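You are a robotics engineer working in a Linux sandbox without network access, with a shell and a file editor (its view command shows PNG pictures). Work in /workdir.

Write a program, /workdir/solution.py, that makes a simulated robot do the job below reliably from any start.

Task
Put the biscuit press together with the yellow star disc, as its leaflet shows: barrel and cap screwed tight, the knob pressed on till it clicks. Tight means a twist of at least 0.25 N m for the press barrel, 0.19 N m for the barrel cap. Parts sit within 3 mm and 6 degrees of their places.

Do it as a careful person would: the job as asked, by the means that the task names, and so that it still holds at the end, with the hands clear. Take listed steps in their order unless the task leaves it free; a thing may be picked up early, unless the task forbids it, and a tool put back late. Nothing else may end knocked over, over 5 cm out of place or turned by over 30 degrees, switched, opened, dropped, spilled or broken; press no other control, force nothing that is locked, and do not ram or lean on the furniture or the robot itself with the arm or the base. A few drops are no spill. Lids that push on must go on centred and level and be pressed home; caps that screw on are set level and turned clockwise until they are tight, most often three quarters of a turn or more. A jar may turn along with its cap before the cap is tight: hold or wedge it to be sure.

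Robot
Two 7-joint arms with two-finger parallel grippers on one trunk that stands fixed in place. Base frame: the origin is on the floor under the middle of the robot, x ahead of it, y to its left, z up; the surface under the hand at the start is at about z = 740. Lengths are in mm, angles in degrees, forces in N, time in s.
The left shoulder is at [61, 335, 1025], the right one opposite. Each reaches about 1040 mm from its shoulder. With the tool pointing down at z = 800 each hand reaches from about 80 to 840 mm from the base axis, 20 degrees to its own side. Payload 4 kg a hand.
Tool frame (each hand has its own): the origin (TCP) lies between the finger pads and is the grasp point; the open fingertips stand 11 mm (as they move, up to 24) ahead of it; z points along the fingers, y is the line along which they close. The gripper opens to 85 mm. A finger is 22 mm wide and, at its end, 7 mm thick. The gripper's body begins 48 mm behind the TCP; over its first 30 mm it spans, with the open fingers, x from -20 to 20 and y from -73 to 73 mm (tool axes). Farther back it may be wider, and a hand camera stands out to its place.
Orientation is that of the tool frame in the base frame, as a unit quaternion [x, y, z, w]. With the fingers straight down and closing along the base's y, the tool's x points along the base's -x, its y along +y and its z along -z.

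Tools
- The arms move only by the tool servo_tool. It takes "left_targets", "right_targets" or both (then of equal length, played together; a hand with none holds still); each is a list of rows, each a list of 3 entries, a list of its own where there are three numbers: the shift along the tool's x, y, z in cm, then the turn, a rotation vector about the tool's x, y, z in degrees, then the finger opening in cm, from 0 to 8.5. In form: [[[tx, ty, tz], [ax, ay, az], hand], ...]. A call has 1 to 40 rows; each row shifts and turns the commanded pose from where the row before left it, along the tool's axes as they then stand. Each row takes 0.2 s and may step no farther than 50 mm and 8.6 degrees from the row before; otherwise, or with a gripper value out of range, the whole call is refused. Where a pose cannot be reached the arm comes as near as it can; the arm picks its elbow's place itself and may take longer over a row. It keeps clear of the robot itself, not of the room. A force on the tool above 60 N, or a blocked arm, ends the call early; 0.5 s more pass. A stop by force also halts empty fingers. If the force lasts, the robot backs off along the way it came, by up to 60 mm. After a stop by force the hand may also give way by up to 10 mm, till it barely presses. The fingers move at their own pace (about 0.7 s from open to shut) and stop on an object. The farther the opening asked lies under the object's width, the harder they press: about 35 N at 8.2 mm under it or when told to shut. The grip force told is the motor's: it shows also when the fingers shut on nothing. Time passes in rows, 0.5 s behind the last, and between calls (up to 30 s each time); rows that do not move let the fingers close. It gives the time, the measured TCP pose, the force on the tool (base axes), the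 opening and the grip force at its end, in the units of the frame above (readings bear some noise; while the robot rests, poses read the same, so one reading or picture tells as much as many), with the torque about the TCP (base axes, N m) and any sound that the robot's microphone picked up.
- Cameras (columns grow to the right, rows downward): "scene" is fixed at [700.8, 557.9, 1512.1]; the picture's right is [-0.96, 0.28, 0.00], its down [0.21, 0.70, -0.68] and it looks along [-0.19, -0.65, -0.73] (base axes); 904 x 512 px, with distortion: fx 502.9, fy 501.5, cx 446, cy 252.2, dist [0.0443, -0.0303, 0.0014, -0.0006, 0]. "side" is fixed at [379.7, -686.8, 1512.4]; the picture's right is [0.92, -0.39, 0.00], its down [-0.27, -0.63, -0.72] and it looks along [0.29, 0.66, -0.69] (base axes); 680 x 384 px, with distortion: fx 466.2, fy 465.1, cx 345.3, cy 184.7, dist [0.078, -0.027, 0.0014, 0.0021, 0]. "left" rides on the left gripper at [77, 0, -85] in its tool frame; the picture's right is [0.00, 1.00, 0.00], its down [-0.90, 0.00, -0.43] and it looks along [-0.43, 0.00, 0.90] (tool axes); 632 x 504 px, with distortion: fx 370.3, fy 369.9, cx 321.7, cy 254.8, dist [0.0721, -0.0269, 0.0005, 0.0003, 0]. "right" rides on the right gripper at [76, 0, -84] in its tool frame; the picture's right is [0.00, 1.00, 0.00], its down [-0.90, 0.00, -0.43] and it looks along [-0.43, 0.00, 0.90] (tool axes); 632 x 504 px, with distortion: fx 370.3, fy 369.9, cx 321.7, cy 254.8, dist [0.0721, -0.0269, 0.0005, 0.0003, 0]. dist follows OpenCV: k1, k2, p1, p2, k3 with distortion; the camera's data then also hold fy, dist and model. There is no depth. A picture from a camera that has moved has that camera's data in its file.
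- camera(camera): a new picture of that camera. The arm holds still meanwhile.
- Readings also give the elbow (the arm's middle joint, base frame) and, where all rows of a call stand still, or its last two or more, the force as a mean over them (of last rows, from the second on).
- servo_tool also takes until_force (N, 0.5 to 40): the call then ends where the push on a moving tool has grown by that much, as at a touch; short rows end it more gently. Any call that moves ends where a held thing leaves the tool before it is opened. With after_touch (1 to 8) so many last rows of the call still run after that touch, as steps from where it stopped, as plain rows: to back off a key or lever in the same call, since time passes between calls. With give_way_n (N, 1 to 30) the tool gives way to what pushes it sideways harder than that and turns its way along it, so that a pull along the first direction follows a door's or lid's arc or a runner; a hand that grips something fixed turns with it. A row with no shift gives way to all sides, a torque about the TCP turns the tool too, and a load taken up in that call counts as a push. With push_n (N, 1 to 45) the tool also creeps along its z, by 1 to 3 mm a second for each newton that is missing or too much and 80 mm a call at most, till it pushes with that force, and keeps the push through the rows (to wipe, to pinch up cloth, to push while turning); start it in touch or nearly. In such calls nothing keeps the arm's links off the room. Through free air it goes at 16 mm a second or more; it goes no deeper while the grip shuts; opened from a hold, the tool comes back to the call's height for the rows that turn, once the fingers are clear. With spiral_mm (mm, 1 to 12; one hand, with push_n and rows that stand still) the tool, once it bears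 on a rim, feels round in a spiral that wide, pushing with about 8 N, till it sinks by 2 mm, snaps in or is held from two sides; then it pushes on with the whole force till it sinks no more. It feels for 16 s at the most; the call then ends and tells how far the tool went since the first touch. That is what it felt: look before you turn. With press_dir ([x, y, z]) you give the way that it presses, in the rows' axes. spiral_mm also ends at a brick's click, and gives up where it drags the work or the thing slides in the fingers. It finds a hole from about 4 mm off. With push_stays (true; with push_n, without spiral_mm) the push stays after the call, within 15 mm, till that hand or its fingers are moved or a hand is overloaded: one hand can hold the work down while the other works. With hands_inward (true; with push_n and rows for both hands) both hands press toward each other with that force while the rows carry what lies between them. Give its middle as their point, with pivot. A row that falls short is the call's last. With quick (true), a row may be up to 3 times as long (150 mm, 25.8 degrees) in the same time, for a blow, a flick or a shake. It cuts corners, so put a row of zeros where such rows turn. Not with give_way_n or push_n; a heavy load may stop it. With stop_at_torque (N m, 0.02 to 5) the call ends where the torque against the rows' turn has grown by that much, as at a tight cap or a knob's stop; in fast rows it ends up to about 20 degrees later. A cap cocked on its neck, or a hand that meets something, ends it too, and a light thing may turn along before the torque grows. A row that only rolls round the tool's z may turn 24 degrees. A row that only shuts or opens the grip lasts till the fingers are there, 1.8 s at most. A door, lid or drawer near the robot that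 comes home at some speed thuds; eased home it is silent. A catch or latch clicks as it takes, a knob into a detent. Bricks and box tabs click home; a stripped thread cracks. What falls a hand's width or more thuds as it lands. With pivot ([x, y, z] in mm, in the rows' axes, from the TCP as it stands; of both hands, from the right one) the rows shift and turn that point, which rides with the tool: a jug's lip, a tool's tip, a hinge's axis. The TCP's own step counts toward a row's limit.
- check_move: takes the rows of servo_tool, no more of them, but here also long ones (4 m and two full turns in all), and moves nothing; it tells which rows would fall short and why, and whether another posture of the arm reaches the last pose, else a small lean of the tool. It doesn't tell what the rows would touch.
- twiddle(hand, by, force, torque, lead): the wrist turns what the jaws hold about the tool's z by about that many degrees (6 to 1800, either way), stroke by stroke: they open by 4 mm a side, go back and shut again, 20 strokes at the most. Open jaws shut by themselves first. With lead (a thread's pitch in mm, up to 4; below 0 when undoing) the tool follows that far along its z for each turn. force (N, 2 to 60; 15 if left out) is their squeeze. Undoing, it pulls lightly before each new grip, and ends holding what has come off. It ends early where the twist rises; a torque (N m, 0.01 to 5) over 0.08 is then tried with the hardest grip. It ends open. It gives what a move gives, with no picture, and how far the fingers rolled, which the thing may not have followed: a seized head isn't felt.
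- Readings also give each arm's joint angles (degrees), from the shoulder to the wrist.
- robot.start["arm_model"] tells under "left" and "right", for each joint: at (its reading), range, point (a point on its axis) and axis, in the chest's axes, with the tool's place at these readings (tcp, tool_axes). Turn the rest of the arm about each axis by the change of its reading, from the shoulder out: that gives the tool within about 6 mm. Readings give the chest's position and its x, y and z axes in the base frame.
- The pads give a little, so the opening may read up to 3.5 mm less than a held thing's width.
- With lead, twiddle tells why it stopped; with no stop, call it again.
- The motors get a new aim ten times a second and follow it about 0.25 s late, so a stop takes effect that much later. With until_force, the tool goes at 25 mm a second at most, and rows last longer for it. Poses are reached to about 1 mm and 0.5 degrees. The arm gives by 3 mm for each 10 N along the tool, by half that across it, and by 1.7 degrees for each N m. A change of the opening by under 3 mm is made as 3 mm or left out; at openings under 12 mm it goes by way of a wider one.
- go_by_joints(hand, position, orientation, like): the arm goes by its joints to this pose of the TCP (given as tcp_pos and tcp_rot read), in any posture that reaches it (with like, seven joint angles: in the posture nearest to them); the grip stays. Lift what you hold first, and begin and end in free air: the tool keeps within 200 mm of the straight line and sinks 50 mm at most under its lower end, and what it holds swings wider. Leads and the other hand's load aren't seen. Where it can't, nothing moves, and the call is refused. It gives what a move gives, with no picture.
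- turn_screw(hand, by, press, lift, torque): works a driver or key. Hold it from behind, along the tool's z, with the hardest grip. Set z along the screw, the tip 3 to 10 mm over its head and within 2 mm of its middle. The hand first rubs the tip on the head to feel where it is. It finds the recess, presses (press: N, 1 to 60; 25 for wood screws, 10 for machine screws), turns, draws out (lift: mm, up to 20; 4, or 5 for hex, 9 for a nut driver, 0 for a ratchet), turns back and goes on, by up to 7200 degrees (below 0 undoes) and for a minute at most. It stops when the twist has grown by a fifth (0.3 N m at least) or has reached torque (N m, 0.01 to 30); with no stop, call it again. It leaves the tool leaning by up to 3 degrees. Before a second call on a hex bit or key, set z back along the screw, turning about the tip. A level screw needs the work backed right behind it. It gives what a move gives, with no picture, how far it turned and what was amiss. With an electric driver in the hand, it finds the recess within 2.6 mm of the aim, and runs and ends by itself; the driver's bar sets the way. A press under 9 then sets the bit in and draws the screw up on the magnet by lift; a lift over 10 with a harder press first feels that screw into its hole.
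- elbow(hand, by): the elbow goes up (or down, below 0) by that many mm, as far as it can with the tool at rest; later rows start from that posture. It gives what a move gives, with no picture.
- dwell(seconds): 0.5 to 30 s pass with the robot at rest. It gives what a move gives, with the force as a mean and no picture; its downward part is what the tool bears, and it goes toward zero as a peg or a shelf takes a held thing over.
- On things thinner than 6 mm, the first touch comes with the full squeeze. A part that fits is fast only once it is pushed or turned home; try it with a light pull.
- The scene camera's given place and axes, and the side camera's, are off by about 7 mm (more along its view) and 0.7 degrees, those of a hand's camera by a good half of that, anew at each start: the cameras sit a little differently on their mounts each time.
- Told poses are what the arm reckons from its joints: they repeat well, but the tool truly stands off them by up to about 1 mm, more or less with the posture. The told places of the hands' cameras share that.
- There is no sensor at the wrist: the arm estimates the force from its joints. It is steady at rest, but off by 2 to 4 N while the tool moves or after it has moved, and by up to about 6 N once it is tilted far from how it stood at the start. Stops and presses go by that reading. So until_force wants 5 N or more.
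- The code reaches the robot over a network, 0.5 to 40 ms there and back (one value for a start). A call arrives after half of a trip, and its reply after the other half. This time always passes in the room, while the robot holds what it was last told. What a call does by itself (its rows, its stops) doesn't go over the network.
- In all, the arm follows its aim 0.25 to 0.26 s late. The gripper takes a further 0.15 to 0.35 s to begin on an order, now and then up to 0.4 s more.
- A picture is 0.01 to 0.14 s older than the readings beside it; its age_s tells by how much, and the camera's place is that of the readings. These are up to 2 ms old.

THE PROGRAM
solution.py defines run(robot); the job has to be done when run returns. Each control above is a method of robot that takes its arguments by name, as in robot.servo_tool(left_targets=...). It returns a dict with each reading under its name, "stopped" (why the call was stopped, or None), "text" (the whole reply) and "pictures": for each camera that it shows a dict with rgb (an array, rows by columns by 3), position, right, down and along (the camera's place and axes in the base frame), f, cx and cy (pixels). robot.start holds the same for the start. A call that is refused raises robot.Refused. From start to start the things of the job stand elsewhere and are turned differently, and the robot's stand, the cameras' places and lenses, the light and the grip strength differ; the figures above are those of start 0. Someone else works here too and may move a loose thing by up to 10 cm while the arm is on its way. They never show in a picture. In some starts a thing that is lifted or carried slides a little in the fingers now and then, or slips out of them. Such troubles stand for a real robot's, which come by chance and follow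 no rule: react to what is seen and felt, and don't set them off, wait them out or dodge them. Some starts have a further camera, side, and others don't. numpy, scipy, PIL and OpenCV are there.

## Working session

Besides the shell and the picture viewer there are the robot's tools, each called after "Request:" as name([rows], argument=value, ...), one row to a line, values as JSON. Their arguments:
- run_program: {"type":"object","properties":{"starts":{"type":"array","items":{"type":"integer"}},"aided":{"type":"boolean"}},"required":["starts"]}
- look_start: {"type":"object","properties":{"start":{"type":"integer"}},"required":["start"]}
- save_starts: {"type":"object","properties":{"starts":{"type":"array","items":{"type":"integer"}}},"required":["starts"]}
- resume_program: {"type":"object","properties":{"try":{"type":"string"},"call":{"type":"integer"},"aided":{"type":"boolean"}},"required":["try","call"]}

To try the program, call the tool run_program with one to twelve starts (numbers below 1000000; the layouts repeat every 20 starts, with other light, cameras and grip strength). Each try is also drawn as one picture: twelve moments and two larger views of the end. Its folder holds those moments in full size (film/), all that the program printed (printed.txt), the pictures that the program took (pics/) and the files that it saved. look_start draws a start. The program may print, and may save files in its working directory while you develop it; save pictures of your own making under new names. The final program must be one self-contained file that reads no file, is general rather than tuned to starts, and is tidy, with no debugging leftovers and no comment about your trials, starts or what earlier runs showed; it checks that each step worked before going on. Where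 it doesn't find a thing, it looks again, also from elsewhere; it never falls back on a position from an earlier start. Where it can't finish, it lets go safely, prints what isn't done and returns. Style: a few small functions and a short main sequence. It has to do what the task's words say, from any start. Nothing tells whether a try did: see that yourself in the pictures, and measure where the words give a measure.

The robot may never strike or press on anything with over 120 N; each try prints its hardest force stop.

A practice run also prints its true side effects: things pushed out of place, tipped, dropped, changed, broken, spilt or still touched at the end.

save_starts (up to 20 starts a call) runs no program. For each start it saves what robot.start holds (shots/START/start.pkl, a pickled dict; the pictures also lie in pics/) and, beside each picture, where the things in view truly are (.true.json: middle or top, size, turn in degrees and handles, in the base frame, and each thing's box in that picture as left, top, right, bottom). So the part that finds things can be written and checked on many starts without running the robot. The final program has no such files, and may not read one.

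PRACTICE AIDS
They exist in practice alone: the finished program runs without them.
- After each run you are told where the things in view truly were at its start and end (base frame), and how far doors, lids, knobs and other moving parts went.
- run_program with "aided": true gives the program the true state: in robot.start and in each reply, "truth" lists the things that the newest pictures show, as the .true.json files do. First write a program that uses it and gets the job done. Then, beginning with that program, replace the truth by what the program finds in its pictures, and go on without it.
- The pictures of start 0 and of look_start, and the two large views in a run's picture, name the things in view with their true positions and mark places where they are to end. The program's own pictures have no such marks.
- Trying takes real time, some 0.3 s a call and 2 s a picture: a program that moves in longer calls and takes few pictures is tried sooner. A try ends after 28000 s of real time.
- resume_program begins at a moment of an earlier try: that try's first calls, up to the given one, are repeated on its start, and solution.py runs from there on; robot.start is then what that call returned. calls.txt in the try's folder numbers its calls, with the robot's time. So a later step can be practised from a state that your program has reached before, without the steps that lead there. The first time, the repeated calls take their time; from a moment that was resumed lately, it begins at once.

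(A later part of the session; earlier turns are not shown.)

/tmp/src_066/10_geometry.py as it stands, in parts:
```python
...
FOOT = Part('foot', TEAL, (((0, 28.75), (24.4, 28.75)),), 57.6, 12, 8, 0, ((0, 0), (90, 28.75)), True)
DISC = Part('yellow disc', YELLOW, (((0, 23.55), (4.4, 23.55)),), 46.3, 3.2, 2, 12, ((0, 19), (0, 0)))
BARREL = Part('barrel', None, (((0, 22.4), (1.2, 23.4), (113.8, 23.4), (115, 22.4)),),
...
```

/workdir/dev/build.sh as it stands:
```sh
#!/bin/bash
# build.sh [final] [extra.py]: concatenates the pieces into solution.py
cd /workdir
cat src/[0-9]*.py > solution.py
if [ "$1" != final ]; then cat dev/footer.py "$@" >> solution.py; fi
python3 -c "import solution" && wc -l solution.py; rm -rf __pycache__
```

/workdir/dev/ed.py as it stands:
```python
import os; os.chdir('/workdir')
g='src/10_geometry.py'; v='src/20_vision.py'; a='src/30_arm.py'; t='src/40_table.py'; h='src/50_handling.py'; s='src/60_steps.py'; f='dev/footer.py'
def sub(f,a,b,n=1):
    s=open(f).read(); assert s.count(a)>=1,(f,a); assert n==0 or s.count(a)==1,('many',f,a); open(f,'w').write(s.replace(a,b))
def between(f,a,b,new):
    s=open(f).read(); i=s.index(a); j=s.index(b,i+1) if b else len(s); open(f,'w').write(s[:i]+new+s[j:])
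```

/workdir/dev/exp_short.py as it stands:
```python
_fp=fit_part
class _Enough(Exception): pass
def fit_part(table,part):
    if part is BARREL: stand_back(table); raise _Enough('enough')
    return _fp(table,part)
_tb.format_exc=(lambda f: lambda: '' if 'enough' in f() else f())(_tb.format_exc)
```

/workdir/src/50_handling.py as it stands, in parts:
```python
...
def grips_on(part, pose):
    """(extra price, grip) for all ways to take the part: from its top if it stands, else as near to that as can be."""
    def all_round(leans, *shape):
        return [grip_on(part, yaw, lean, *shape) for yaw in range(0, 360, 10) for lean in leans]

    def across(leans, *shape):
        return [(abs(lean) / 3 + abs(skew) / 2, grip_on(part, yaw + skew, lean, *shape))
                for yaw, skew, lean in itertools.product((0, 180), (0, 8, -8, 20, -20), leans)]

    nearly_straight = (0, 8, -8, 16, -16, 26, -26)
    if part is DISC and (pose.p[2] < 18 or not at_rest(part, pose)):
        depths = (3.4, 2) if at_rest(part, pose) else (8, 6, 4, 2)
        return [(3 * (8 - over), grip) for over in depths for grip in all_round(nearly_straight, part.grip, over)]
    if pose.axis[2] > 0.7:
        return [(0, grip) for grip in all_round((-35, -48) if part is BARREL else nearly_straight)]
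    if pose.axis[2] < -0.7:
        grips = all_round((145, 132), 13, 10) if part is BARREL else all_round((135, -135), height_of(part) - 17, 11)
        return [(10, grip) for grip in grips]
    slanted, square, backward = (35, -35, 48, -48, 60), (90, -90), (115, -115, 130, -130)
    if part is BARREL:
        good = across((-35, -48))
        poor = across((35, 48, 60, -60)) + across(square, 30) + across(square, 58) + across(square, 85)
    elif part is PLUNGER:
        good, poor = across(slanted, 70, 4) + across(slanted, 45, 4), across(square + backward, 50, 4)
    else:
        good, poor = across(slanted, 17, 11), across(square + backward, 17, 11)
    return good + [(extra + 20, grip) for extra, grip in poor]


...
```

```bash
cd /workdir; grep -h "measure_hold yellow" runs/06[0-7]*/log.txt | cut -c1-200 | head -50; cat dev/sum.py
```

```text
 149.3 c82      = measure_hold yellow disc moved [0.4 1.  0.6] (underside [0.4 1.1 0.6]) turned [-0.1  0.7 -0. ] scores 0.85 err [-0.6  0.6 -0.6] true [532.0, 59.0, 791.0] tilt 0 yaw -106.0
 131.3 c72      = measure_hold yellow disc moved [-0.1 -0.3  0.9] (underside [-0.1 -0.2  0.9]) turned [-0.6  0.6 -0. ] scores 0.86 err [-0.4 -1.3 -1.7] true [634.0, 1.0, 792.0] tilt 1 yaw 82.0
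 144.0 c77      = measure_hold yellow disc moved [1.3 0.5 0.8] (underside [1.4 0.4 0.8]) turned [ 1.3  0.8 -0.2] scores 0.84 err [-1.4 -0.5 -0.9] true [536.0, 52.0, 793.0] tilt 2 yaw 156.0
 136.5 c76      = measure_hold yellow disc moved [0.2 0.7 0.8] (underside [0.3 0.7 0.8]) turned [-0.2  0.6  0. ] scores 0.85 err [-0.2  0.1 -1.7] true [467.0, 76.0, 793.0] tilt 0 yaw 119.0
 151.8 c80      = measure_hold yellow disc moved [-0.9  0.6  1.6] (underside [-0.9  0.6  1.6]) turned [0.5 0.3 0. ] scores 0.84 err [-0.5 -0.6 -1.7] true [520.0, 27.0, 792.0] tilt 0 yaw 131.0
 158.2 c81      = measure_hold yellow disc moved [ 0.8 -0.6  1.7] (underside [ 0.8 -0.6  1.7]) turned [-0.1 -0.1  0. ] scores 0.79 0.79 0.79 0.55 0.80 0.79 0.17 0.54 0.47 0.79 0.23 0.13 0.43 0.14 err 
 183.3 c104      = measure_hold yellow disc moved [-0.6 -0.8  1. ] (underside [-0.6 -0.9  1. ]) turned [ 0.3  0.3 -0. ] scores 0.85 err [ 0.2 -1.  -1.4] true [520.0, -34.0, 793.0] tilt 0 yaw 155.0
 168.1 c91      = measure_hold yellow disc moved [ 1.  -0.7  0.9] (underside [ 1.  -0.7  0.9]) turned [-0.2  0.4  0.1] scores 0.85 err [ 0.1 -2.3 -1.8] true [443.0, 32.0, 795.0] tilt 1 yaw 151.0
 131.8 c75      = measure_hold yellow disc moved [ 1.  -0.3  1.1] (underside [ 1.  -0.3  1.1]) turned [-0.4 -0.1  0.1] scores 0.84 err [-1.6 -1.5 -1.2] true [453.0, -38.0, 793.0] tilt 1 yaw 132.0
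 160.0 c88      = measure_hold yellow disc moved [ 0.5 -0.8  1.2] (underside [ 0.5 -0.8  1.2]) turned [-0.6  0.5  0. ] scores 0.85 err [-0.1 -2.3 -1.2] true [520.0, -34.0, 792.0] tilt 1 yaw 161.0
 297.1 c187      = measure_hold yellow disc moved [ 0.9 -0.8  1.5] (underside [ 1.1 -0.8  1.4]) turned [ 0.   2.9 -0. ] scores 0.85 err [-0.6 -1.9 -1.2] true [456.0, -56.0, 792.0] tilt 178 yaw -17.0
 132.0 c75      = measure_hold yellow disc moved [-0.8  0.2  1.1] (underside [-0.8  0.1  1.1]) turned [0.9 0.3 0. ] scores 0.79 0.79 0.79 0.46 0.79 0.79 0.79 0.79 0.76 0.77 0.16 0.15 0.00 0.12 err [ 0
 159.9 c82      = measure_hold yellow disc moved [-0.7 -0.3  0.9] (underside [-0.7 -0.3  0.9]) turned [-0.5  0.2  0.1] scores 0.80 0.81 err [-0.5 -2.2 -1.7] true [359.0, 47.0, 793.0] tilt 1 yaw 151.0
 143.3 c75      = measure_hold yellow disc moved [-0.2 -0.5  1.1] (underside [-0.2 -0.5  1.1]) turned [-0.7  0.6  0. ] scores 0.85 err [-0.5 -0.9 -1.4] true [397.0, 73.0, 793.0] tilt 1 yaw 75.0
 148.8 c79      = measure_hold yellow disc moved [ 0.8 -0.1  1. ] (underside [ 0.8 -0.1  1. ]) turned [ 0.3  0.1 -0. ] scores 0.86 err [-1.7 -0.9 -1.8] true [362.0, 53.0, 794.0] tilt 0 yaw 141.0
 180.5 c109      = measure_hold yellow disc moved [-0.   0.6  1.3] (underside [0.  0.6 1.3]) turned [0.6 0.7 0. ] scores 0.82 err [-0.7  0.5 -1.1] true [534.0, 77.0, 791.0] tilt 1 yaw 141.0
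 151.2 c98        = measure_hold yellow disc moved [ 1.1 -0.4  1.4] (underside [ 1.  -0.4  1.4]) turned [ 0.2 -1.  -0. ] scores 0.84 err [-1.3 -0.7 -1. ] true [580.0, -80.0, 769.0] tilt 1 yaw 140.0
 171.6 c115      = measure_hold yellow disc moved [ 0.9 -0.4  1.4] (underside [ 0.9 -0.4  1.4]) turned [ 0.   0.6 -0. ] scores 0.84 err [-1.6 -0.1 -1.7] true [471.0, -63.0, 792.0] tilt 0 yaw 94.0
 279.7 c197      = measure_hold yellow disc moved [ 1.8 -0.5  1.2] (underside [ 1.8 -0.4  1.2]) turned [-0.4  0.3  0.1] scores 0.84 err [-1.  -0.6 -1.9] true [463.0, -20.0, 793.0] tilt 0 yaw 85.0
 127.5 c76      = measure_hold yellow disc moved [ 1.  -0.4  1. ] (underside [ 1.  -0.3  1. ]) turned [-0.9 -0.   0.3] scores 0.80 0.80 0.80 0.80 0.80 0.80 0.79 0.76 0.79 0.79 0.07 0.13 0.13 0.13 err 
 132.8 c76      = measure_hold yellow disc moved [-1.3  0.6  0.6] (underside [-1.3  0.6  0.6]) turned [0.5 0.9 0. ] scores 0.87 err [ 0.3 -0.6 -1.4] true [516.0, -38.0, 793.0] tilt 1 yaw 156.0
 139.6 c79      = measure_hold yellow disc moved [ 0.2  0.  -0.1] (underside [ 0.2  0.  -0.1]) turned [ 0.2  1.  -0.1] scores 0.86 err [ 1.3 -0.5 -0.5] true [440.0, 29.0, 793.0] tilt 0 yaw 151.0
 166.3 c98      = measure_hold yellow disc moved [-2.2  0.2  1.2] (underside [-2.1  0.2  1.2]) turned [0.6 0.4 0. ] scores 0.83 err [ 0.4 -0.1 -1.1] true [468.0, -8.0, 793.0] tilt 1 yaw 130.0
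 137.8 c81      = measure_hold yellow disc moved [-1.3  1.1  1.1] (underside [-1.3  1.1  1.1]) turned [0.1 0.5 0. ] scores 0.86 err [ 2.5 -0.3 -1.7] true [537.0, -36.0, 793.0] tilt 1 yaw 147.0
 161.9 c86      = measure_hold yellow disc moved [ 0.7 -1.   0.3] (underside [ 0.7 -0.9  0.3]) turned [-0.7  0.7  0. ] scores 0.85 err [-0.5 -0.3 -0.8] true [498.0, -91.0, 792.0] tilt 1 yaw 111.0
 132.0 c76      = measure_hold yellow disc moved [-1.6  0.4  1. ] (underside [-1.6  0.3  1. ]) turned [ 0.6  0.3 -0. ] scores 0.83 err [ 1.1 -0.1 -1.3] true [459.0, -34.0, 792.0] tilt 0 yaw 121.0
 134.0 c74      = measure_hold yellow disc moved [-0.7 -0.4  1.2] (underside [-0.7 -0.3  1.2]) turned [-0.5  0.2  0.1] scores 0.86 err [ 0.2 -1.9 -1.7] true [396.0, 17.0, 792.0] tilt 1 yaw 161.0
 742.9 c438        = measure_hold yellow disc moved [-0.2 -0.4  2.1] (underside [-0.3 -0.5  2.1]) turned [ 0.4 -0.8  0.2] scores 0.87 err [-0.1 -0.6 -0.7] true [399.0, -140.0, 772.0] tilt 3 yaw 173.0
 772.2 c457      = measure_hold yellow disc moved [0.  0.7 0.4] (underside [0.1 0.7 0.4]) turned [-0.5  1.1 -0. ] scores 0.83 err [ 0.8  0.1 -0.9] true [383.0, -65.0, 792.0] tilt 0 yaw -99.0
 137.5 c76      = measure_hold yellow disc moved [-1.8  0.6  0.9] (underside [-1.8  0.6  0.9]) turned [0.5 0.3 0. ] scores 0.84 err [ 0.6  0.1 -1. ] true [498.0, 63.0, 792.0] tilt 0 yaw 157.0
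 160.0 c94      = measure_hold yellow disc moved [ 0.3 -0.4  0.6] (underside [ 0.3 -0.4  0.6]) turned [-0.6  0.9 -0. ] scores 0.81 err [ 0.3 -1.7 -0.9] true [469.0, -5.0, 793.0] tilt 1 yaw -164.0
 146.4 c85      = measure_hold yellow disc moved [0.9 0.7 0.9] (underside [1.  0.7 0.9]) turned [-0.   0.4  0. ] scores 0.86 err [-0.5  0.4 -0.6] true [537.0, -33.0, 790.0] tilt 0 yaw 155.0
 268.8 c168      = measure_hold yellow disc moved [-0.5 -0.9  1.4] (underside [-0.5 -0.9  1.4]) turned [ 0.2  0.4 -0. ] scores 0.86 err [-1.4  0.5 -1.6] true [454.0, -7.0, 793.0] tilt 180 yaw -70.0
import sys,re,glob,numpy as np
for f in sorted(glob.glob('/workdir/runs/%s*/log.txt'%sys.argv[1])):
    L=open(f).read().split('\n'); J=[];flips=0;last={}
    for l in L:
        m=re.search(r'\. ([LR]) .* J \[([^\]]*)\]',l)
        if m:
            j=np.array(m[2].split(),float); J.append(j)
            if j[5]<0 and last.get(m[1],1)>0: flips+=1
            last[m[1]]=j[5] or 1
    J=np.array(J[2:])
    print(f.split('/')[-2],'flips',flips,'minJ6 %d maxJ3 %d maxJ7 %d'%(J[:,5].min(),abs(J[:,2]).max(),abs(J[:,6]).max()),'goj',sum('go_by' in l for l in L)-2,'checks',sum(' check ' in l for l in L),'stops',sum('passed its limit' in l or 'blocked' in l for l in L), 'hops',sum(1 for l in L if 'thud' in l))
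    for l in L:
        if 'TROUBLE' in l or 'REFUSED' in l or 'passed its limit' in l or 'blocked' in l or 'thud' in l or 'LOST' in l: print('    ',re.sub(' +',' ',l)[:110] if 'thud' not in l else l[:14]+' thud')
```

```bash
cd /workdir/dev; python3 - <<'E'
from ed import *
sub(g,"46.3, 3.2, 2, 12,","46.3, 3.2, 3.4, 12,")
sub(h,"depths = (3.4, 2) if at_rest","depths = (part.over, 2) if at_rest")
E
cd ..; dev/build.sh dev/exp_short.py
```

```text
1586 solution.py
```

Request:
run_program(starts=[437,438,441,442,443,445,446,447,448,449,450,451], aided=true)

```text
start 437: the program ran to its end; ended at 171 s after 100 calls; force stops 0; side effects: none; picture: runs/069_start437/film.png
truly, at the start (base frame, mm): biscuit press foot middle [715.0, -80.0, 752.0], turned -99.0 degrees; yellow star disc middle [551.0, -277.0, 761.0], turned 59.0 degrees; press plunger middle [620.0, -69.0, 813.0], turned 171.0 degrees; press barrel middle [496.0, -96.0, 763.0], turned -19.0 degrees; barrel cap middle [544.0, 38.0, 750.0], turned -70.0 degrees; plunger knob middle [542.0, 117.0, 754.0], turned -43.0 degrees; pink flower disc middle [485.0, -237.0, 761.0], turned 59.0 degrees; disc rest middle [551.0, -277.0, 749.0], turned 149.0 degrees; pressing block middle [530.0, 385.0, 752.0], turned 90.0 degrees; green clover disc middle [618.0, -318.0, 761.0], turned 59.0 degrees; pressing block middle [620.0, 385.0, 752.0], turned 90.0 degrees; thrust collar middle [705.0, 385.0, 744.0], turned 90.0 degrees; strainer plate middle [540.0, 490.0, 748.0], turned 90.0 degrees; pressing plate middle [660.0, 490.0, 753.0], turned 90.0 degrees
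truly, at the end (base frame, mm): biscuit press foot middle [405.0, 55.0, 752.0], turned 37.0 degrees; yellow star disc middle [405.0, 55.0, 754.0], turned 172.0 degrees; press plunger middle [620.0, -69.0, 813.0], turned 171.0 degrees; press barrel middle [496.0, -96.0, 763.0], turned -19.0 degrees; barrel cap middle [544.0, 38.0, 750.0], turned -70.0 degrees; plunger knob middle [542.0, 117.0, 754.0], turned -43.0 degrees; strainer plate middle [540.0, 490.0, 748.0], turned 90.0 degrees; pressing block middle [530.0, 385.0, 752.0], turned 90.0 degrees; pressing block middle [620.0, 385.0, 752.0], turned 90.0 degrees; pressing plate middle [660.0, 490.0, 753.0], turned 90.0 degrees; green clover disc middle [618.0, -318.0, 761.0], turned 59.0 degrees; disc rest middle [551.0, -277.0, 749.0], turned 149.0 degrees; pink flower disc middle [485.0, -237.0, 761.0], turned 59.0 degrees
truly, parts that move: brown carton front top flap turns from 90 (shut) to 0 (open) degrees: 0 at the start, 0 to 0 on the way, 0 at the end

t=171 calls=100 views=22 cpu=17

start 438: the program ran to its end; ended at 166 s after 96 calls; force stops 0; side effects: none; picture: runs/069_start438/film.png
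truly, at the start (base frame, mm): biscuit press foot middle [638.0, -70.0, 752.0], turned -174.0 degrees; yellow star disc middle [589.0, -243.0, 761.0], turned 83.0 degrees; press plunger middle [460.0, 161.0, 813.0], turned 159.0 degrees; press barrel middle [525.0, -57.0, 763.0], turned -86.0 degrees; barrel cap middle [711.0, 222.0, 750.0], turned -59.0 degrees; plunger knob middle [514.0, 66.0, 754.0], turned -58.0 degrees; pink flower disc middle [511.0, -234.0, 761.0], turned 83.0 degrees; disc rest middle [589.0, -243.0, 749.0], turned 173.0 degrees; green clover disc middle [666.0, -253.0, 761.0], turned 83.0 degrees; pressing block middle [530.0, 385.0, 752.0], turned 90.0 degrees; pressing block middle [620.0, 385.0, 752.0], turned 90.0 degrees; biscuit press leaflet middle [892.0, -260.0, 873.0], turned -90.0 degrees
truly, at the end (base frame, mm): biscuit press foot middle [404.0, 4.0, 752.0], turned -163.0 degrees; yellow star disc middle [402.0, 4.0, 754.0], turned 152.0 degrees; press plunger middle [460.0, 161.0, 813.0], turned 159.0 degrees; press barrel middle [525.0, -57.0, 763.0], turned -86.0 degrees; barrel cap middle [711.0, 222.0, 750.0], turned -59.0 degrees; plunger knob middle [514.0, 66.0, 754.0], turned -58.0 degrees; strainer plate middle [540.0, 490.0, 748.0], turned 90.0 degrees; pressing block middle [530.0, 385.0, 752.0], turned 90.0 degrees; pressing block middle [620.0, 385.0, 752.0], turned 90.0 degrees; pink flower disc middle [511.0, -234.0, 761.0], turned 83.0 degrees; disc rest middle [589.0, -243.0, 749.0], turned 173.0 degrees; green clover disc middle [666.0, -253.0, 761.0], turned 83.0 degrees

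t=166 calls=96 views=21 cpu=18

start 441: the program ran to its end; ended at 171 s after 98 calls; force stops 0; side effects: none; picture: runs/069_start441/film.png
truly, at the start (base frame, mm): biscuit press foot middle [612.0, -165.0, 752.0], turned 78.0 degrees; yellow star disc middle [681.0, -310.0, 761.0], turned 81.0 degrees; press plunger middle [687.0, -221.0, 813.0], turned -102.0 degrees; press barrel middle [437.0, -1.0, 763.0], turned 48.0 degrees; barrel cap middle [617.0, -8.0, 750.0], turned -42.0 degrees; plunger knob middle [763.0, -29.0, 754.0], turned 108.0 degrees; pink flower disc middle [603.0, -298.0, 761.0], turned 81.0 degrees; disc rest middle [681.0, -310.0, 749.0], turned 171.0 degrees; green clover disc middle [758.0, -322.0, 761.0], turned 81.0 degrees; pressing block middle [580.0, 335.0, 752.0], turned 90.0 degrees; pressing block middle [670.0, 335.0, 752.0], turned 90.0 degrees
truly, at the end (base frame, mm): biscuit press foot middle [520.0, -83.0, 752.0], turned 18.0 degrees; yellow star disc middle [519.0, -83.0, 754.0], turned 110.0 degrees; press plunger middle [687.0, -221.0, 813.0], turned -102.0 degrees; press barrel middle [437.0, -1.0, 763.0], turned 48.0 degrees; barrel cap middle [617.0, -8.0, 750.0], turned -42.0 degrees; plunger knob middle [763.0, -29.0, 754.0], turned 108.0 degrees; strainer plate middle [590.0, 440.0, 748.0], turned 90.0 degrees; pressing block middle [580.0, 335.0, 752.0], turned 90.0 degrees; pink flower disc middle [603.0, -298.0, 761.0], turned 81.0 degrees; pressing plate middle [710.0, 440.0, 753.0], turned 90.0 degrees; pressing block middle [670.0, 335.0, 752.0], turned 90.0 degrees; disc rest middle [681.0, -310.0, 749.0], turned 171.0 degrees; green clover disc middle [758.0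, -322.0, 761.0], turned 81.0 degrees; thrust collar middle [755.0, 335.0, 744.0], turned 90.0 degrees

t=171 calls=98 views=22 cpu=20

start 442: the program ran to its end; ended at 304 s after 197 calls; force stops 0; side effects: none; picture: runs/069_start442/film.png
truly, at the start (base frame, mm): biscuit press foot middle [650.0, 178.0, 752.0], turned -165.0 degrees; yellow star disc middle [588.0, -277.0, 761.0], turned 92.0 degrees; press plunger middle [780.0, -49.0, 813.0], turned -141.0 degrees; press barrel middle [630.0, -71.0, 763.0], turned 177.0 degrees; barrel cap middle [656.0, -180.0, 750.0], turned -167.0 degrees; plunger knob middle [736.0, -206.0, 754.0], turned -171.0 degrees; pink flower disc middle [510.0, -280.0, 761.0], turned 92.0 degrees; pressing block middle [580.0, 335.0, 752.0], turned 90.0 degrees; disc rest middle [588.0, -277.0, 749.0], turned -178.0 degrees; green clover disc middle [666.0, -274.0, 761.0], turned 92.0 degrees; pressing block middle [670.0, 335.0, 752.0], turned 90.0 degrees; strainer plate middle [590.0, 440.0, 748.0], turned 90.0 degrees; thrust collar middle [755.0, 335.0, 744.0], turned 90.0 degrees; pressing plate middle [710.0, 440.0, 753.0], turned 90.0 degrees
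truly, at the end (base frame, mm): biscuit press foot middle [417.0, 8.0, 752.0], turned -153.0 degrees; yellow star disc middle [417.0, 7.0, 754.0], turned -32.0 degrees; press plunger middle [780.0, -49.0, 813.0], turned -141.0 degrees; press barrel middle [630.0, -71.0, 763.0], turned 177.0 degrees; barrel cap middle [656.0, -180.0, 750.0], turned -167.0 degrees; plunger knob middle [736.0, -206.0, 754.0], turned -171.0 degrees; strainer plate middle [590.0, 440.0, 748.0], turned 90.0 degrees; pressing block middle [580.0, 335.0, 752.0], turned 90.0 degrees; pink flower disc middle [510.0, -280.0, 761.0], turned 92.0 degrees; disc rest middle [588.0, -277.0, 749.0], turned -178.0 degrees; pressing plate middle [710.0, 440.0, 753.0], turned 90.0 degrees; pressing block middle [670.0, 335.0, 752.0], turned 90.0 degrees; green clover disc middle [666.0, -274.0, 761.0], turned 92.0 degrees; thrust collar middle [755.0, 335.0, 744.0], turned 90.0 degrees
Trouble: the yellow disc was caught 9 mm over its place.
Trouble: the yellow disc does not lie as it did.

t=304 calls=197 views=39 cpu=27

start 443: the program ran to its end; ended at 235 s after 137 calls; force stops 0; side effects: none; picture: runs/069_start443/film.png
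truly, at the start (base frame, mm): biscuit press foot middle [668.0, -209.0, 752.0], turned 10.0 degrees; yellow star disc middle [599.0, -376.0, 761.0], turned 71.0 degrees; press plunger middle [671.0, -125.0, 813.0], turned 48.0 degrees; press barrel middle [637.0, 103.0, 763.0], turned -17.0 degrees; barrel cap middle [756.0, -211.0, 750.0], turned 110.0 degrees; plunger knob middle [519.0, -75.0, 754.0], turned 37.0 degrees; pink flower disc middle [526.0, -350.0, 761.0], turned 71.0 degrees; disc rest middle [599.0, -376.0, 749.0], turned 161.0 degrees; green clover disc middle [673.0, -402.0, 761.0], turned 71.0 degrees; pressing block middle [580.0, 285.0, 752.0], turned 90.0 degrees; pressing block middle [670.0, 285.0, 752.0], turned 90.0 degrees
truly, at the end (base frame, mm): biscuit press foot middle [404.0, 20.0, 752.0], turned -36.0 degrees; yellow star disc middle [404.0, 21.0, 754.0], turned 168.0 degrees; press plunger middle [671.0, -125.0, 813.0], turned 48.0 degrees; press barrel middle [637.0, 103.0, 763.0], turned -17.0 degrees; barrel cap middle [756.0, -211.0, 750.0], turned 110.0 degrees; plunger knob middle [519.0, -75.0, 754.0], turned 37.0 degrees; pink flower disc middle [526.0, -350.0, 761.0], turned 71.0 degrees; strainer plate middle [590.0, 390.0, 748.0], turned 90.0 degrees; disc rest middle [599.0, -376.0, 749.0], turned 161.0 degrees; green clover disc middle [673.0, -402.0, 761.0], turned 71.0 degrees; pressing block middle [580.0, 285.0, 752.0], turned 90.0 degrees; pressing plate middle [710.0, 390.0, 753.0], turned 90.0 degrees; pressing block middle [670.0, 285.0, 752.0], turned 90.0 degrees
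Trouble: the foot is no longer where it was.

t=235 calls=137 views=30 cpu=26

start 445: the program ran to its end; ended at 175 s after 107 calls; force stops 0; side effects: none; picture: runs/069_start445/film.png
truly, at the start (base frame, mm): biscuit press foot middle [638.0, -73.0, 752.0], turned -77.0 degrees; yellow star disc middle [694.0, -295.0, 761.0], turned 78.0 degrees; press plunger middle [778.0, 93.0, 813.0], turned -135.0 degrees; press barrel middle [494.0, -139.0, 763.0], turned -30.0 degrees; barrel cap middle [479.0, -22.0, 750.0], turned -105.0 degrees; plunger knob middle [733.0, -197.0, 754.0], turned -58.0 degrees; pressing block middle [580.0, 335.0, 752.0], turned 90.0 degrees; pink flower disc middle [618.0, -279.0, 761.0], turned 78.0 degrees; pressing block middle [670.0, 335.0, 752.0], turned 90.0 degrees; disc rest middle [694.0, -295.0, 749.0], turned 168.0 degrees; strainer plate middle [590.0, 440.0, 748.0], turned 90.0 degrees; thrust collar middle [755.0, 335.0, 744.0], turned 90.0 degrees; green clover disc middle [770.0, -312.0, 761.0], turned 78.0 degrees; pressing plate middle [710.0, 440.0, 753.0], turned 90.0 degrees
truly, at the end (base frame, mm): biscuit press foot middle [599.0, 63.0, 752.0], turned -106.0 degrees; yellow star disc middle [600.0, 63.0, 754.0], turned 39.0 degrees; press plunger middle [778.0, 93.0, 813.0], turned -135.0 degrees; press barrel middle [494.0, -139.0, 763.0], turned -30.0 degrees; barrel cap middle [479.0, -22.0, 750.0], turned -105.0 degrees; plunger knob middle [733.0, -197.0, 754.0], turned -58.0 degrees; strainer plate middle [590.0, 440.0, 748.0], turned 90.0 degrees; pressing block middle [580.0, 335.0, 752.0], turned 90.0 degrees; pink flower disc middle [618.0, -279.0, 761.0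], turned 78.0 degrees; pressing plate middle [710.0, 440.0, 753.0], turned 90.0 degrees; pressing block middle [670.0, 335.0, 752.0], turned 90.0 degrees; disc rest middle [694.0, -295.0, 749.0], turned 168.0 degrees
Trouble: the foot is no longer where it was.

t=175 calls=107 views=24 cpu=21

start 446: the program ran to its end; ended at 160 s after 97 calls; force stops 0; side effects: none; picture: runs/069_start446/film.png
truly, at the start (base frame, mm): biscuit press foot middle [609.0, 11.0, 752.0], turned 109.0 degrees; yellow star disc middle [620.0, -213.0, 761.0], turned 122.0 degrees; press plunger middle [497.0, -16.0, 813.0], turned 99.0 degrees; press barrel middle [746.0, -57.0, 763.0], turned -68.0 degrees; barrel cap middle [523.0, 157.0, 750.0], turned 176.0 degrees; plunger knob middle [630.0, -62.0, 754.0], turned -98.0 degrees; pressing block middle [530.0, 335.0, 752.0], turned 90.0 degrees; pressing block middle [620.0, 335.0, 752.0], turned 90.0 degrees; thrust collar middle [705.0, 335.0, 744.0], turned 90.0 degrees; strainer plate middle [540.0, 440.0, 748.0], turned 90.0 degrees; pink flower disc middle [554.0, -254.0, 761.0], turned 122.0 degrees; pressing plate middle [660.0, 440.0, 753.0], turned 90.0 degrees; disc rest middle [620.0, -213.0, 749.0], turned -148.0 degrees; green clover disc middle [686.0, -172.0, 761.0], turned 122.0 degrees; carton leaflet middle [886.0, 130.0, 873.0], turned 90.0 degrees
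truly, at the end (base frame, mm): biscuit press foot middle [594.0, 30.0, 752.0], turned 96.0 degrees; yellow star disc middle [594.0, 30.0, 754.0], turned 141.0 degrees; press plunger middle [497.0, -16.0, 813.0], turned 99.0 degrees; press barrel middle [746.0, -57.0, 763.0], turned -68.0 degrees; barrel cap middle [523.0, 157.0, 750.0], turned 176.0 degrees; plunger knob middle [630.0, -62.0, 754.0], turned -98.0 degrees; strainer plate middle [540.0, 440.0, 748.0], turned 90.0 degrees; pressing block middle [530.0, 335.0, 752.0], turned 90.0 degrees; pressing plate middle [660.0, 440.0, 753.0], turned 90.0 degrees; pressing block middle [620.0, 335.0, 752.0], turned 90.0 degrees; pink flower disc middle [554.0, -254.0, 761.0], turned 122.0 degrees; thrust collar middle [705.0, 335.0, 744.0], turned 90.0 degrees; disc rest middle [620.0, -213.0, 749.0], turned -148.0 degrees

t=160 calls=97 views=22 cpu=22

start 447: the program ran to its end; ended at 164 s after 99 calls; force stops 0; side effects: none; picture: runs/069_start447/film.png
truly, at the start (base frame, mm): biscuit press foot middle [646.0, 32.0, 752.0], turned -57.0 degrees; yellow star disc middle [575.0, -251.0, 761.0], turned 55.0 degrees; press plunger middle [736.0, -235.0, 813.0], turned 30.0 degrees; press barrel middle [529.0, -51.0, 763.0], turned -63.0 degrees; barrel cap middle [667.0, -97.0, 750.0], turned 63.0 degrees; plunger knob middle [748.0, 10.0, 754.0], turned -46.0 degrees; pressing block middle [580.0, 335.0, 752.0], turned 90.0 degrees; pink flower disc middle [512.0, -206.0, 761.0], turned 55.0 degrees; pressing block middle [670.0, 335.0, 752.0], turned 90.0 degrees; disc rest middle [575.0, -251.0, 749.0], turned 145.0 degrees; green clover disc middle [639.0, -296.0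, 761.0], turned 55.0 degrees; strainer plate middle [590.0, 440.0, 748.0], turned 90.0 degrees; thrust collar middle [755.0, 335.0, 744.0], turned 90.0 degrees; pressing plate middle [710.0, 440.0, 753.0], turned 90.0 degrees
truly, at the end (base frame, mm): biscuit press foot middle [401.0, 87.0, 752.0], turned -8.0 degrees; yellow star disc middle [401.0, 87.0, 754.0], turned 172.0 degrees; press plunger middle [736.0, -235.0, 813.0], turned 30.0 degrees; press barrel middle [529.0, -51.0, 763.0], turned -63.0 degrees; barrel cap middle [667.0, -97.0, 750.0], turned 63.0 degrees; plunger knob middle [748.0, 10.0, 754.0], turned -46.0 degrees; strainer plate middle [590.0, 440.0, 748.0], turned 90.0 degrees; pressing block middle [580.0, 335.0, 752.0], turned 90.0 degrees; green clover disc middle [639.0, -296.0, 761.0], turned 55.0 degrees; disc rest middle [575.0, -251.0, 749.0], turned 145.0 degrees; pink flower disc middle [512.0, -206.0, 761.0], turned 55.0 degrees; thrust collar middle [755.0, 335.0, 744.0], turned 90.0 degrees

t=164 calls=99 views=22 cpu=18

start 448: the program ran to its end; ended at 287 s after 190 calls; force stops 0; side effects: none; picture: runs/069_start448/film.png
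truly, at the start (base frame, mm): biscuit press foot middle [583.0, 69.0, 752.0], turned 6.0 degrees; yellow star disc middle [715.0, -208.0, 761.0], turned 107.0 degrees; press plunger middle [645.0, -14.0, 813.0], turned 159.0 degrees; press barrel middle [734.0, 23.0, 763.0], turned -91.0 degrees; barrel cap middle [512.0, -65.0, 750.0], turned 158.0 degrees; plunger knob middle [723.0, -79.0, 754.0], turned -128.0 degrees; pink flower disc middle [641.0, -232.0, 761.0], turned 107.0 degrees; disc rest middle [715.0, -208.0, 749.0], turned -163.0 degrees; pressing block middle [580.0, 435.0, 752.0], turned 90.0 degrees
truly, at the end (base frame, mm): biscuit press foot middle [401.0, 42.0, 752.0], turned -12.0 degrees; yellow star disc middle [402.0, 42.0, 754.0], turned -160.0 degrees; press plunger middle [645.0, -14.0, 813.0], turned 159.0 degrees; press barrel middle [734.0, 23.0, 763.0], turned -91.0 degrees; barrel cap middle [512.0, -65.0, 750.0], turned 158.0 degrees; plunger knob middle [723.0, -79.0, 754.0], turned -128.0 degrees; pressing block middle [580.0, 435.0, 752.0], turned 90.0 degrees; strainer plate middle [590.0, 540.0, 748.0], turned 90.0 degrees; pressing block middle [670.0, 435.0, 752.0], turned 90.0 degrees; pressing plate middle [710.0, 540.0, 753.0], turned 90.0 degrees; thrust collar middle [755.0, 435.0, 744.0], turned 90.0 degrees; pink flower disc middle [641.0, -232.0, 761.0], turned 107.0 degrees
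Trouble: the yellow disc was caught 10 mm over its place.

t=287 calls=190 views=38 cpu=23

start 449: the program ran to its end; ended at 195 s after 107 calls; force stops 0; side effects: none; picture: runs/069_start449/film.png
truly, at the start (base frame, mm): biscuit press foot middle [739.0, 147.0, 752.0], turned 110.0 degrees; yellow star disc middle [596.0, -280.0, 761.0], turned 77.0 degrees; press plunger middle [772.0, -140.0, 813.0], turned -14.0 degrees; press barrel middle [679.0, -17.0, 763.0], turned 60.0 degrees; barrel cap middle [539.0, 118.0, 750.0], turned -151.0 degrees; plunger knob middle [531.0, 32.0, 754.0], turned 149.0 degrees; pressing block middle [580.0, 335.0, 752.0], turned 90.0 degrees; strainer plate middle [590.0, 440.0, 748.0], turned 90.0 degrees; pressing block middle [670.0, 335.0, 752.0], turned 90.0 degrees; pink flower disc middle [520.0, -262.0, 761.0], turned 77.0 degrees; pressing plate middle [710.0, 440.0, 753.0], turned 90.0 degrees; thrust collar middle [755.0, 335.0, 744.0], turned 90.0 degrees; disc rest middle [596.0, -280.0, 749.0], turned 167.0 degrees; green clover disc middle [672.0, -298.0, 761.0], turned 77.0 degrees
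truly, at the end (base frame, mm): biscuit press foot middle [400.0, -24.0, 752.0], turned -139.0 degrees; yellow star disc middle [400.0, -24.0, 754.0], turned 129.0 degrees; press plunger middle [772.0, -140.0, 813.0], turned -14.0 degrees; press barrel middle [679.0, -17.0, 763.0], turned 60.0 degrees; barrel cap middle [539.0, 118.0, 750.0], turned -151.0 degrees; plunger knob middle [531.0, 32.0, 754.0], turned 149.0 degrees; strainer plate middle [590.0, 440.0, 748.0], turned 90.0 degrees; pressing block middle [580.0, 335.0, 752.0], turned 90.0 degrees; pink flower disc middle [520.0, -262.0, 761.0], turned 77.0 degrees; disc rest middle [596.0, -280.0, 749.0], turned 167.0 degrees; pressing plate middle [710.0, 440.0, 753.0], turned 90.0 degrees; green clover disc middle [672.0, -298.0, 761.0], turned 77.0 degrees; thrust collar middle [755.0, 335.0, 744.0], turned 90.0 degrees
truly, parts that move: brown carton right top flap turns from 90 (shut) to 0 (open) degrees: -0 at the start, -0 to -0 on the way, -0 at the end

t=194 calls=107 views=24 cpu=23

start 450: the program ran to its end; ended at 213 s after 135 calls; force stops 0; side effects: none; picture: runs/069_start450/film.png
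truly, at the start (base frame, mm): biscuit press foot middle [622.0, -110.0, 752.0], turned -165.0 degrees; yellow star disc middle [657.0, -386.0, 761.0], turned 101.0 degrees; press plunger middle [754.0, -38.0, 813.0], turned -16.0 degrees; press barrel middle [583.0, -243.0, 763.0], turned -18.0 degrees; barrel cap middle [611.0, 68.0, 750.0], turned -96.0 degrees; plunger knob middle [699.0, -167.0, 754.0], turned -148.0 degrees; pink flower disc middle [580.0, -401.0, 761.0], turned 101.0 degrees; pressing block middle [580.0, 235.0, 752.0], turned 90.0 degrees; pressing block middle [670.0, 235.0, 752.0], turned 90.0 degrees; disc rest middle [657.0, -386.0, 749.0], turned -169.0 degrees; strainer plate middle [590.0, 340.0, 748.0], turned 90.0 degrees; green clover disc middle [733.0, -371.0, 761.0], turned 101.0 degrees; thrust collar middle [755.0, 235.0, 744.0], turned 90.0 degrees; pressing plate middle [710.0, 340.0, 753.0], turned 90.0 degrees
truly, at the end (base frame, mm): biscuit press foot middle [462.0, -30.0, 752.0], turned 141.0 degrees; yellow star disc middle [463.0, -31.0, 754.0], turned 151.0 degrees; press plunger middle [754.0, -38.0, 813.0], turned -16.0 degrees; press barrel middle [583.0, -243.0, 763.0], turned -18.0 degrees; barrel cap middle [611.0, 68.0, 750.0], turned -96.0 degrees; plunger knob middle [699.0, -167.0, 754.0], turned -148.0 degrees; pink flower disc middle [580.0, -401.0, 761.0], turned 101.0 degrees; strainer plate middle [590.0, 340.0, 748.0], turned 90.0 degrees; disc rest middle [657.0, -386.0, 749.0], turned -169.0 degrees; pressing block middle [580.0, 235.0, 752.0], turned 90.0 degrees; green clover disc middle [733.0, -371.0, 761.0], turned 101.0 degrees; pressing plate middle [710.0, 340.0, 753.0], turned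 90.0 degrees; pressing block middle [670.0, 235.0, 752.0], turned 90.0 degrees
Trouble: the views of the foot do not agree.

t=213 calls=135 views=32 cpu=26

start 451: the program ran to its end; ended at 172 s after 102 calls; force stops 0; side effects: none; picture: runs/069_start451/film.png
truly, at the start (base frame, mm): biscuit press foot middle [642.0, -32.0, 752.0], turned -14.0 degrees; yellow star disc middle [522.0, -308.0, 761.0], turned 66.0 degrees; press plunger middle [723.0, 11.0, 813.0], turned 103.0 degrees; press barrel middle [440.0, -138.0, 763.0], turned -31.0 degrees; barrel cap middle [644.0, 69.0, 750.0], turned -82.0 degrees; plunger knob middle [700.0, -238.0, 754.0], turned 106.0 degrees; pink flower disc middle [450.0, -277.0, 761.0], turned 66.0 degrees; disc rest middle [522.0, -308.0, 749.0], turned 156.0 degrees; green clover disc middle [593.0, -339.0, 761.0], turned 66.0 degrees; pressing block middle [530.0, 285.0, 752.0], turned 90.0 degrees; pressing block middle [620.0, 285.0, 752.0], turned 90.0 degrees; strainer plate middle [540.0, 390.0, 748.0], turned 90.0 degrees; thrust collar middle [705.0, 285.0, 744.0], turned 90.0 degrees; pressing plate middle [660.0, 390.0, 753.0], turned 90.0 degrees; biscuit press leaflet middle [864.0, -402.0, 873.0], turned -89.0 degrees
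truly, at the end (base frame, mm): biscuit press foot middle [499.0, 3.0, 752.0], turned -35.0 degrees; yellow star disc middle [500.0, 3.0, 754.0], turned -30.0 degrees; press plunger middle [723.0, 11.0, 813.0], turned 103.0 degrees; press barrel middle [440.0, -138.0, 763.0], turned -31.0 degrees; barrel cap middle [644.0, 69.0, 750.0], turned -82.0 degrees; plunger knob middle [700.0, -238.0, 754.0], turned 106.0 degrees; strainer plate middle [540.0, 390.0, 748.0], turned 90.0 degrees; green clover disc middle [593.0, -339.0, 761.0], turned 66.0 degrees; pink flower disc middle [450.0, -277.0, 761.0], turned 66.0 degrees; disc rest middle [522.0, -308.0, 749.0], turned 156.0 degrees; pressing block middle [530.0, 285.0, 752.0], turned 90.0 degrees; pressing plate middle [660.0, 390.0, 753.0], turned 90.0 degrees; pressing block middle [620.0, 285.0, 752.0], turned 90.0 degrees; thrust collar middle [705.0, 285.0, 744.0], turned 90.0 degrees

t=172 calls=102 views=22 cpu=21
```

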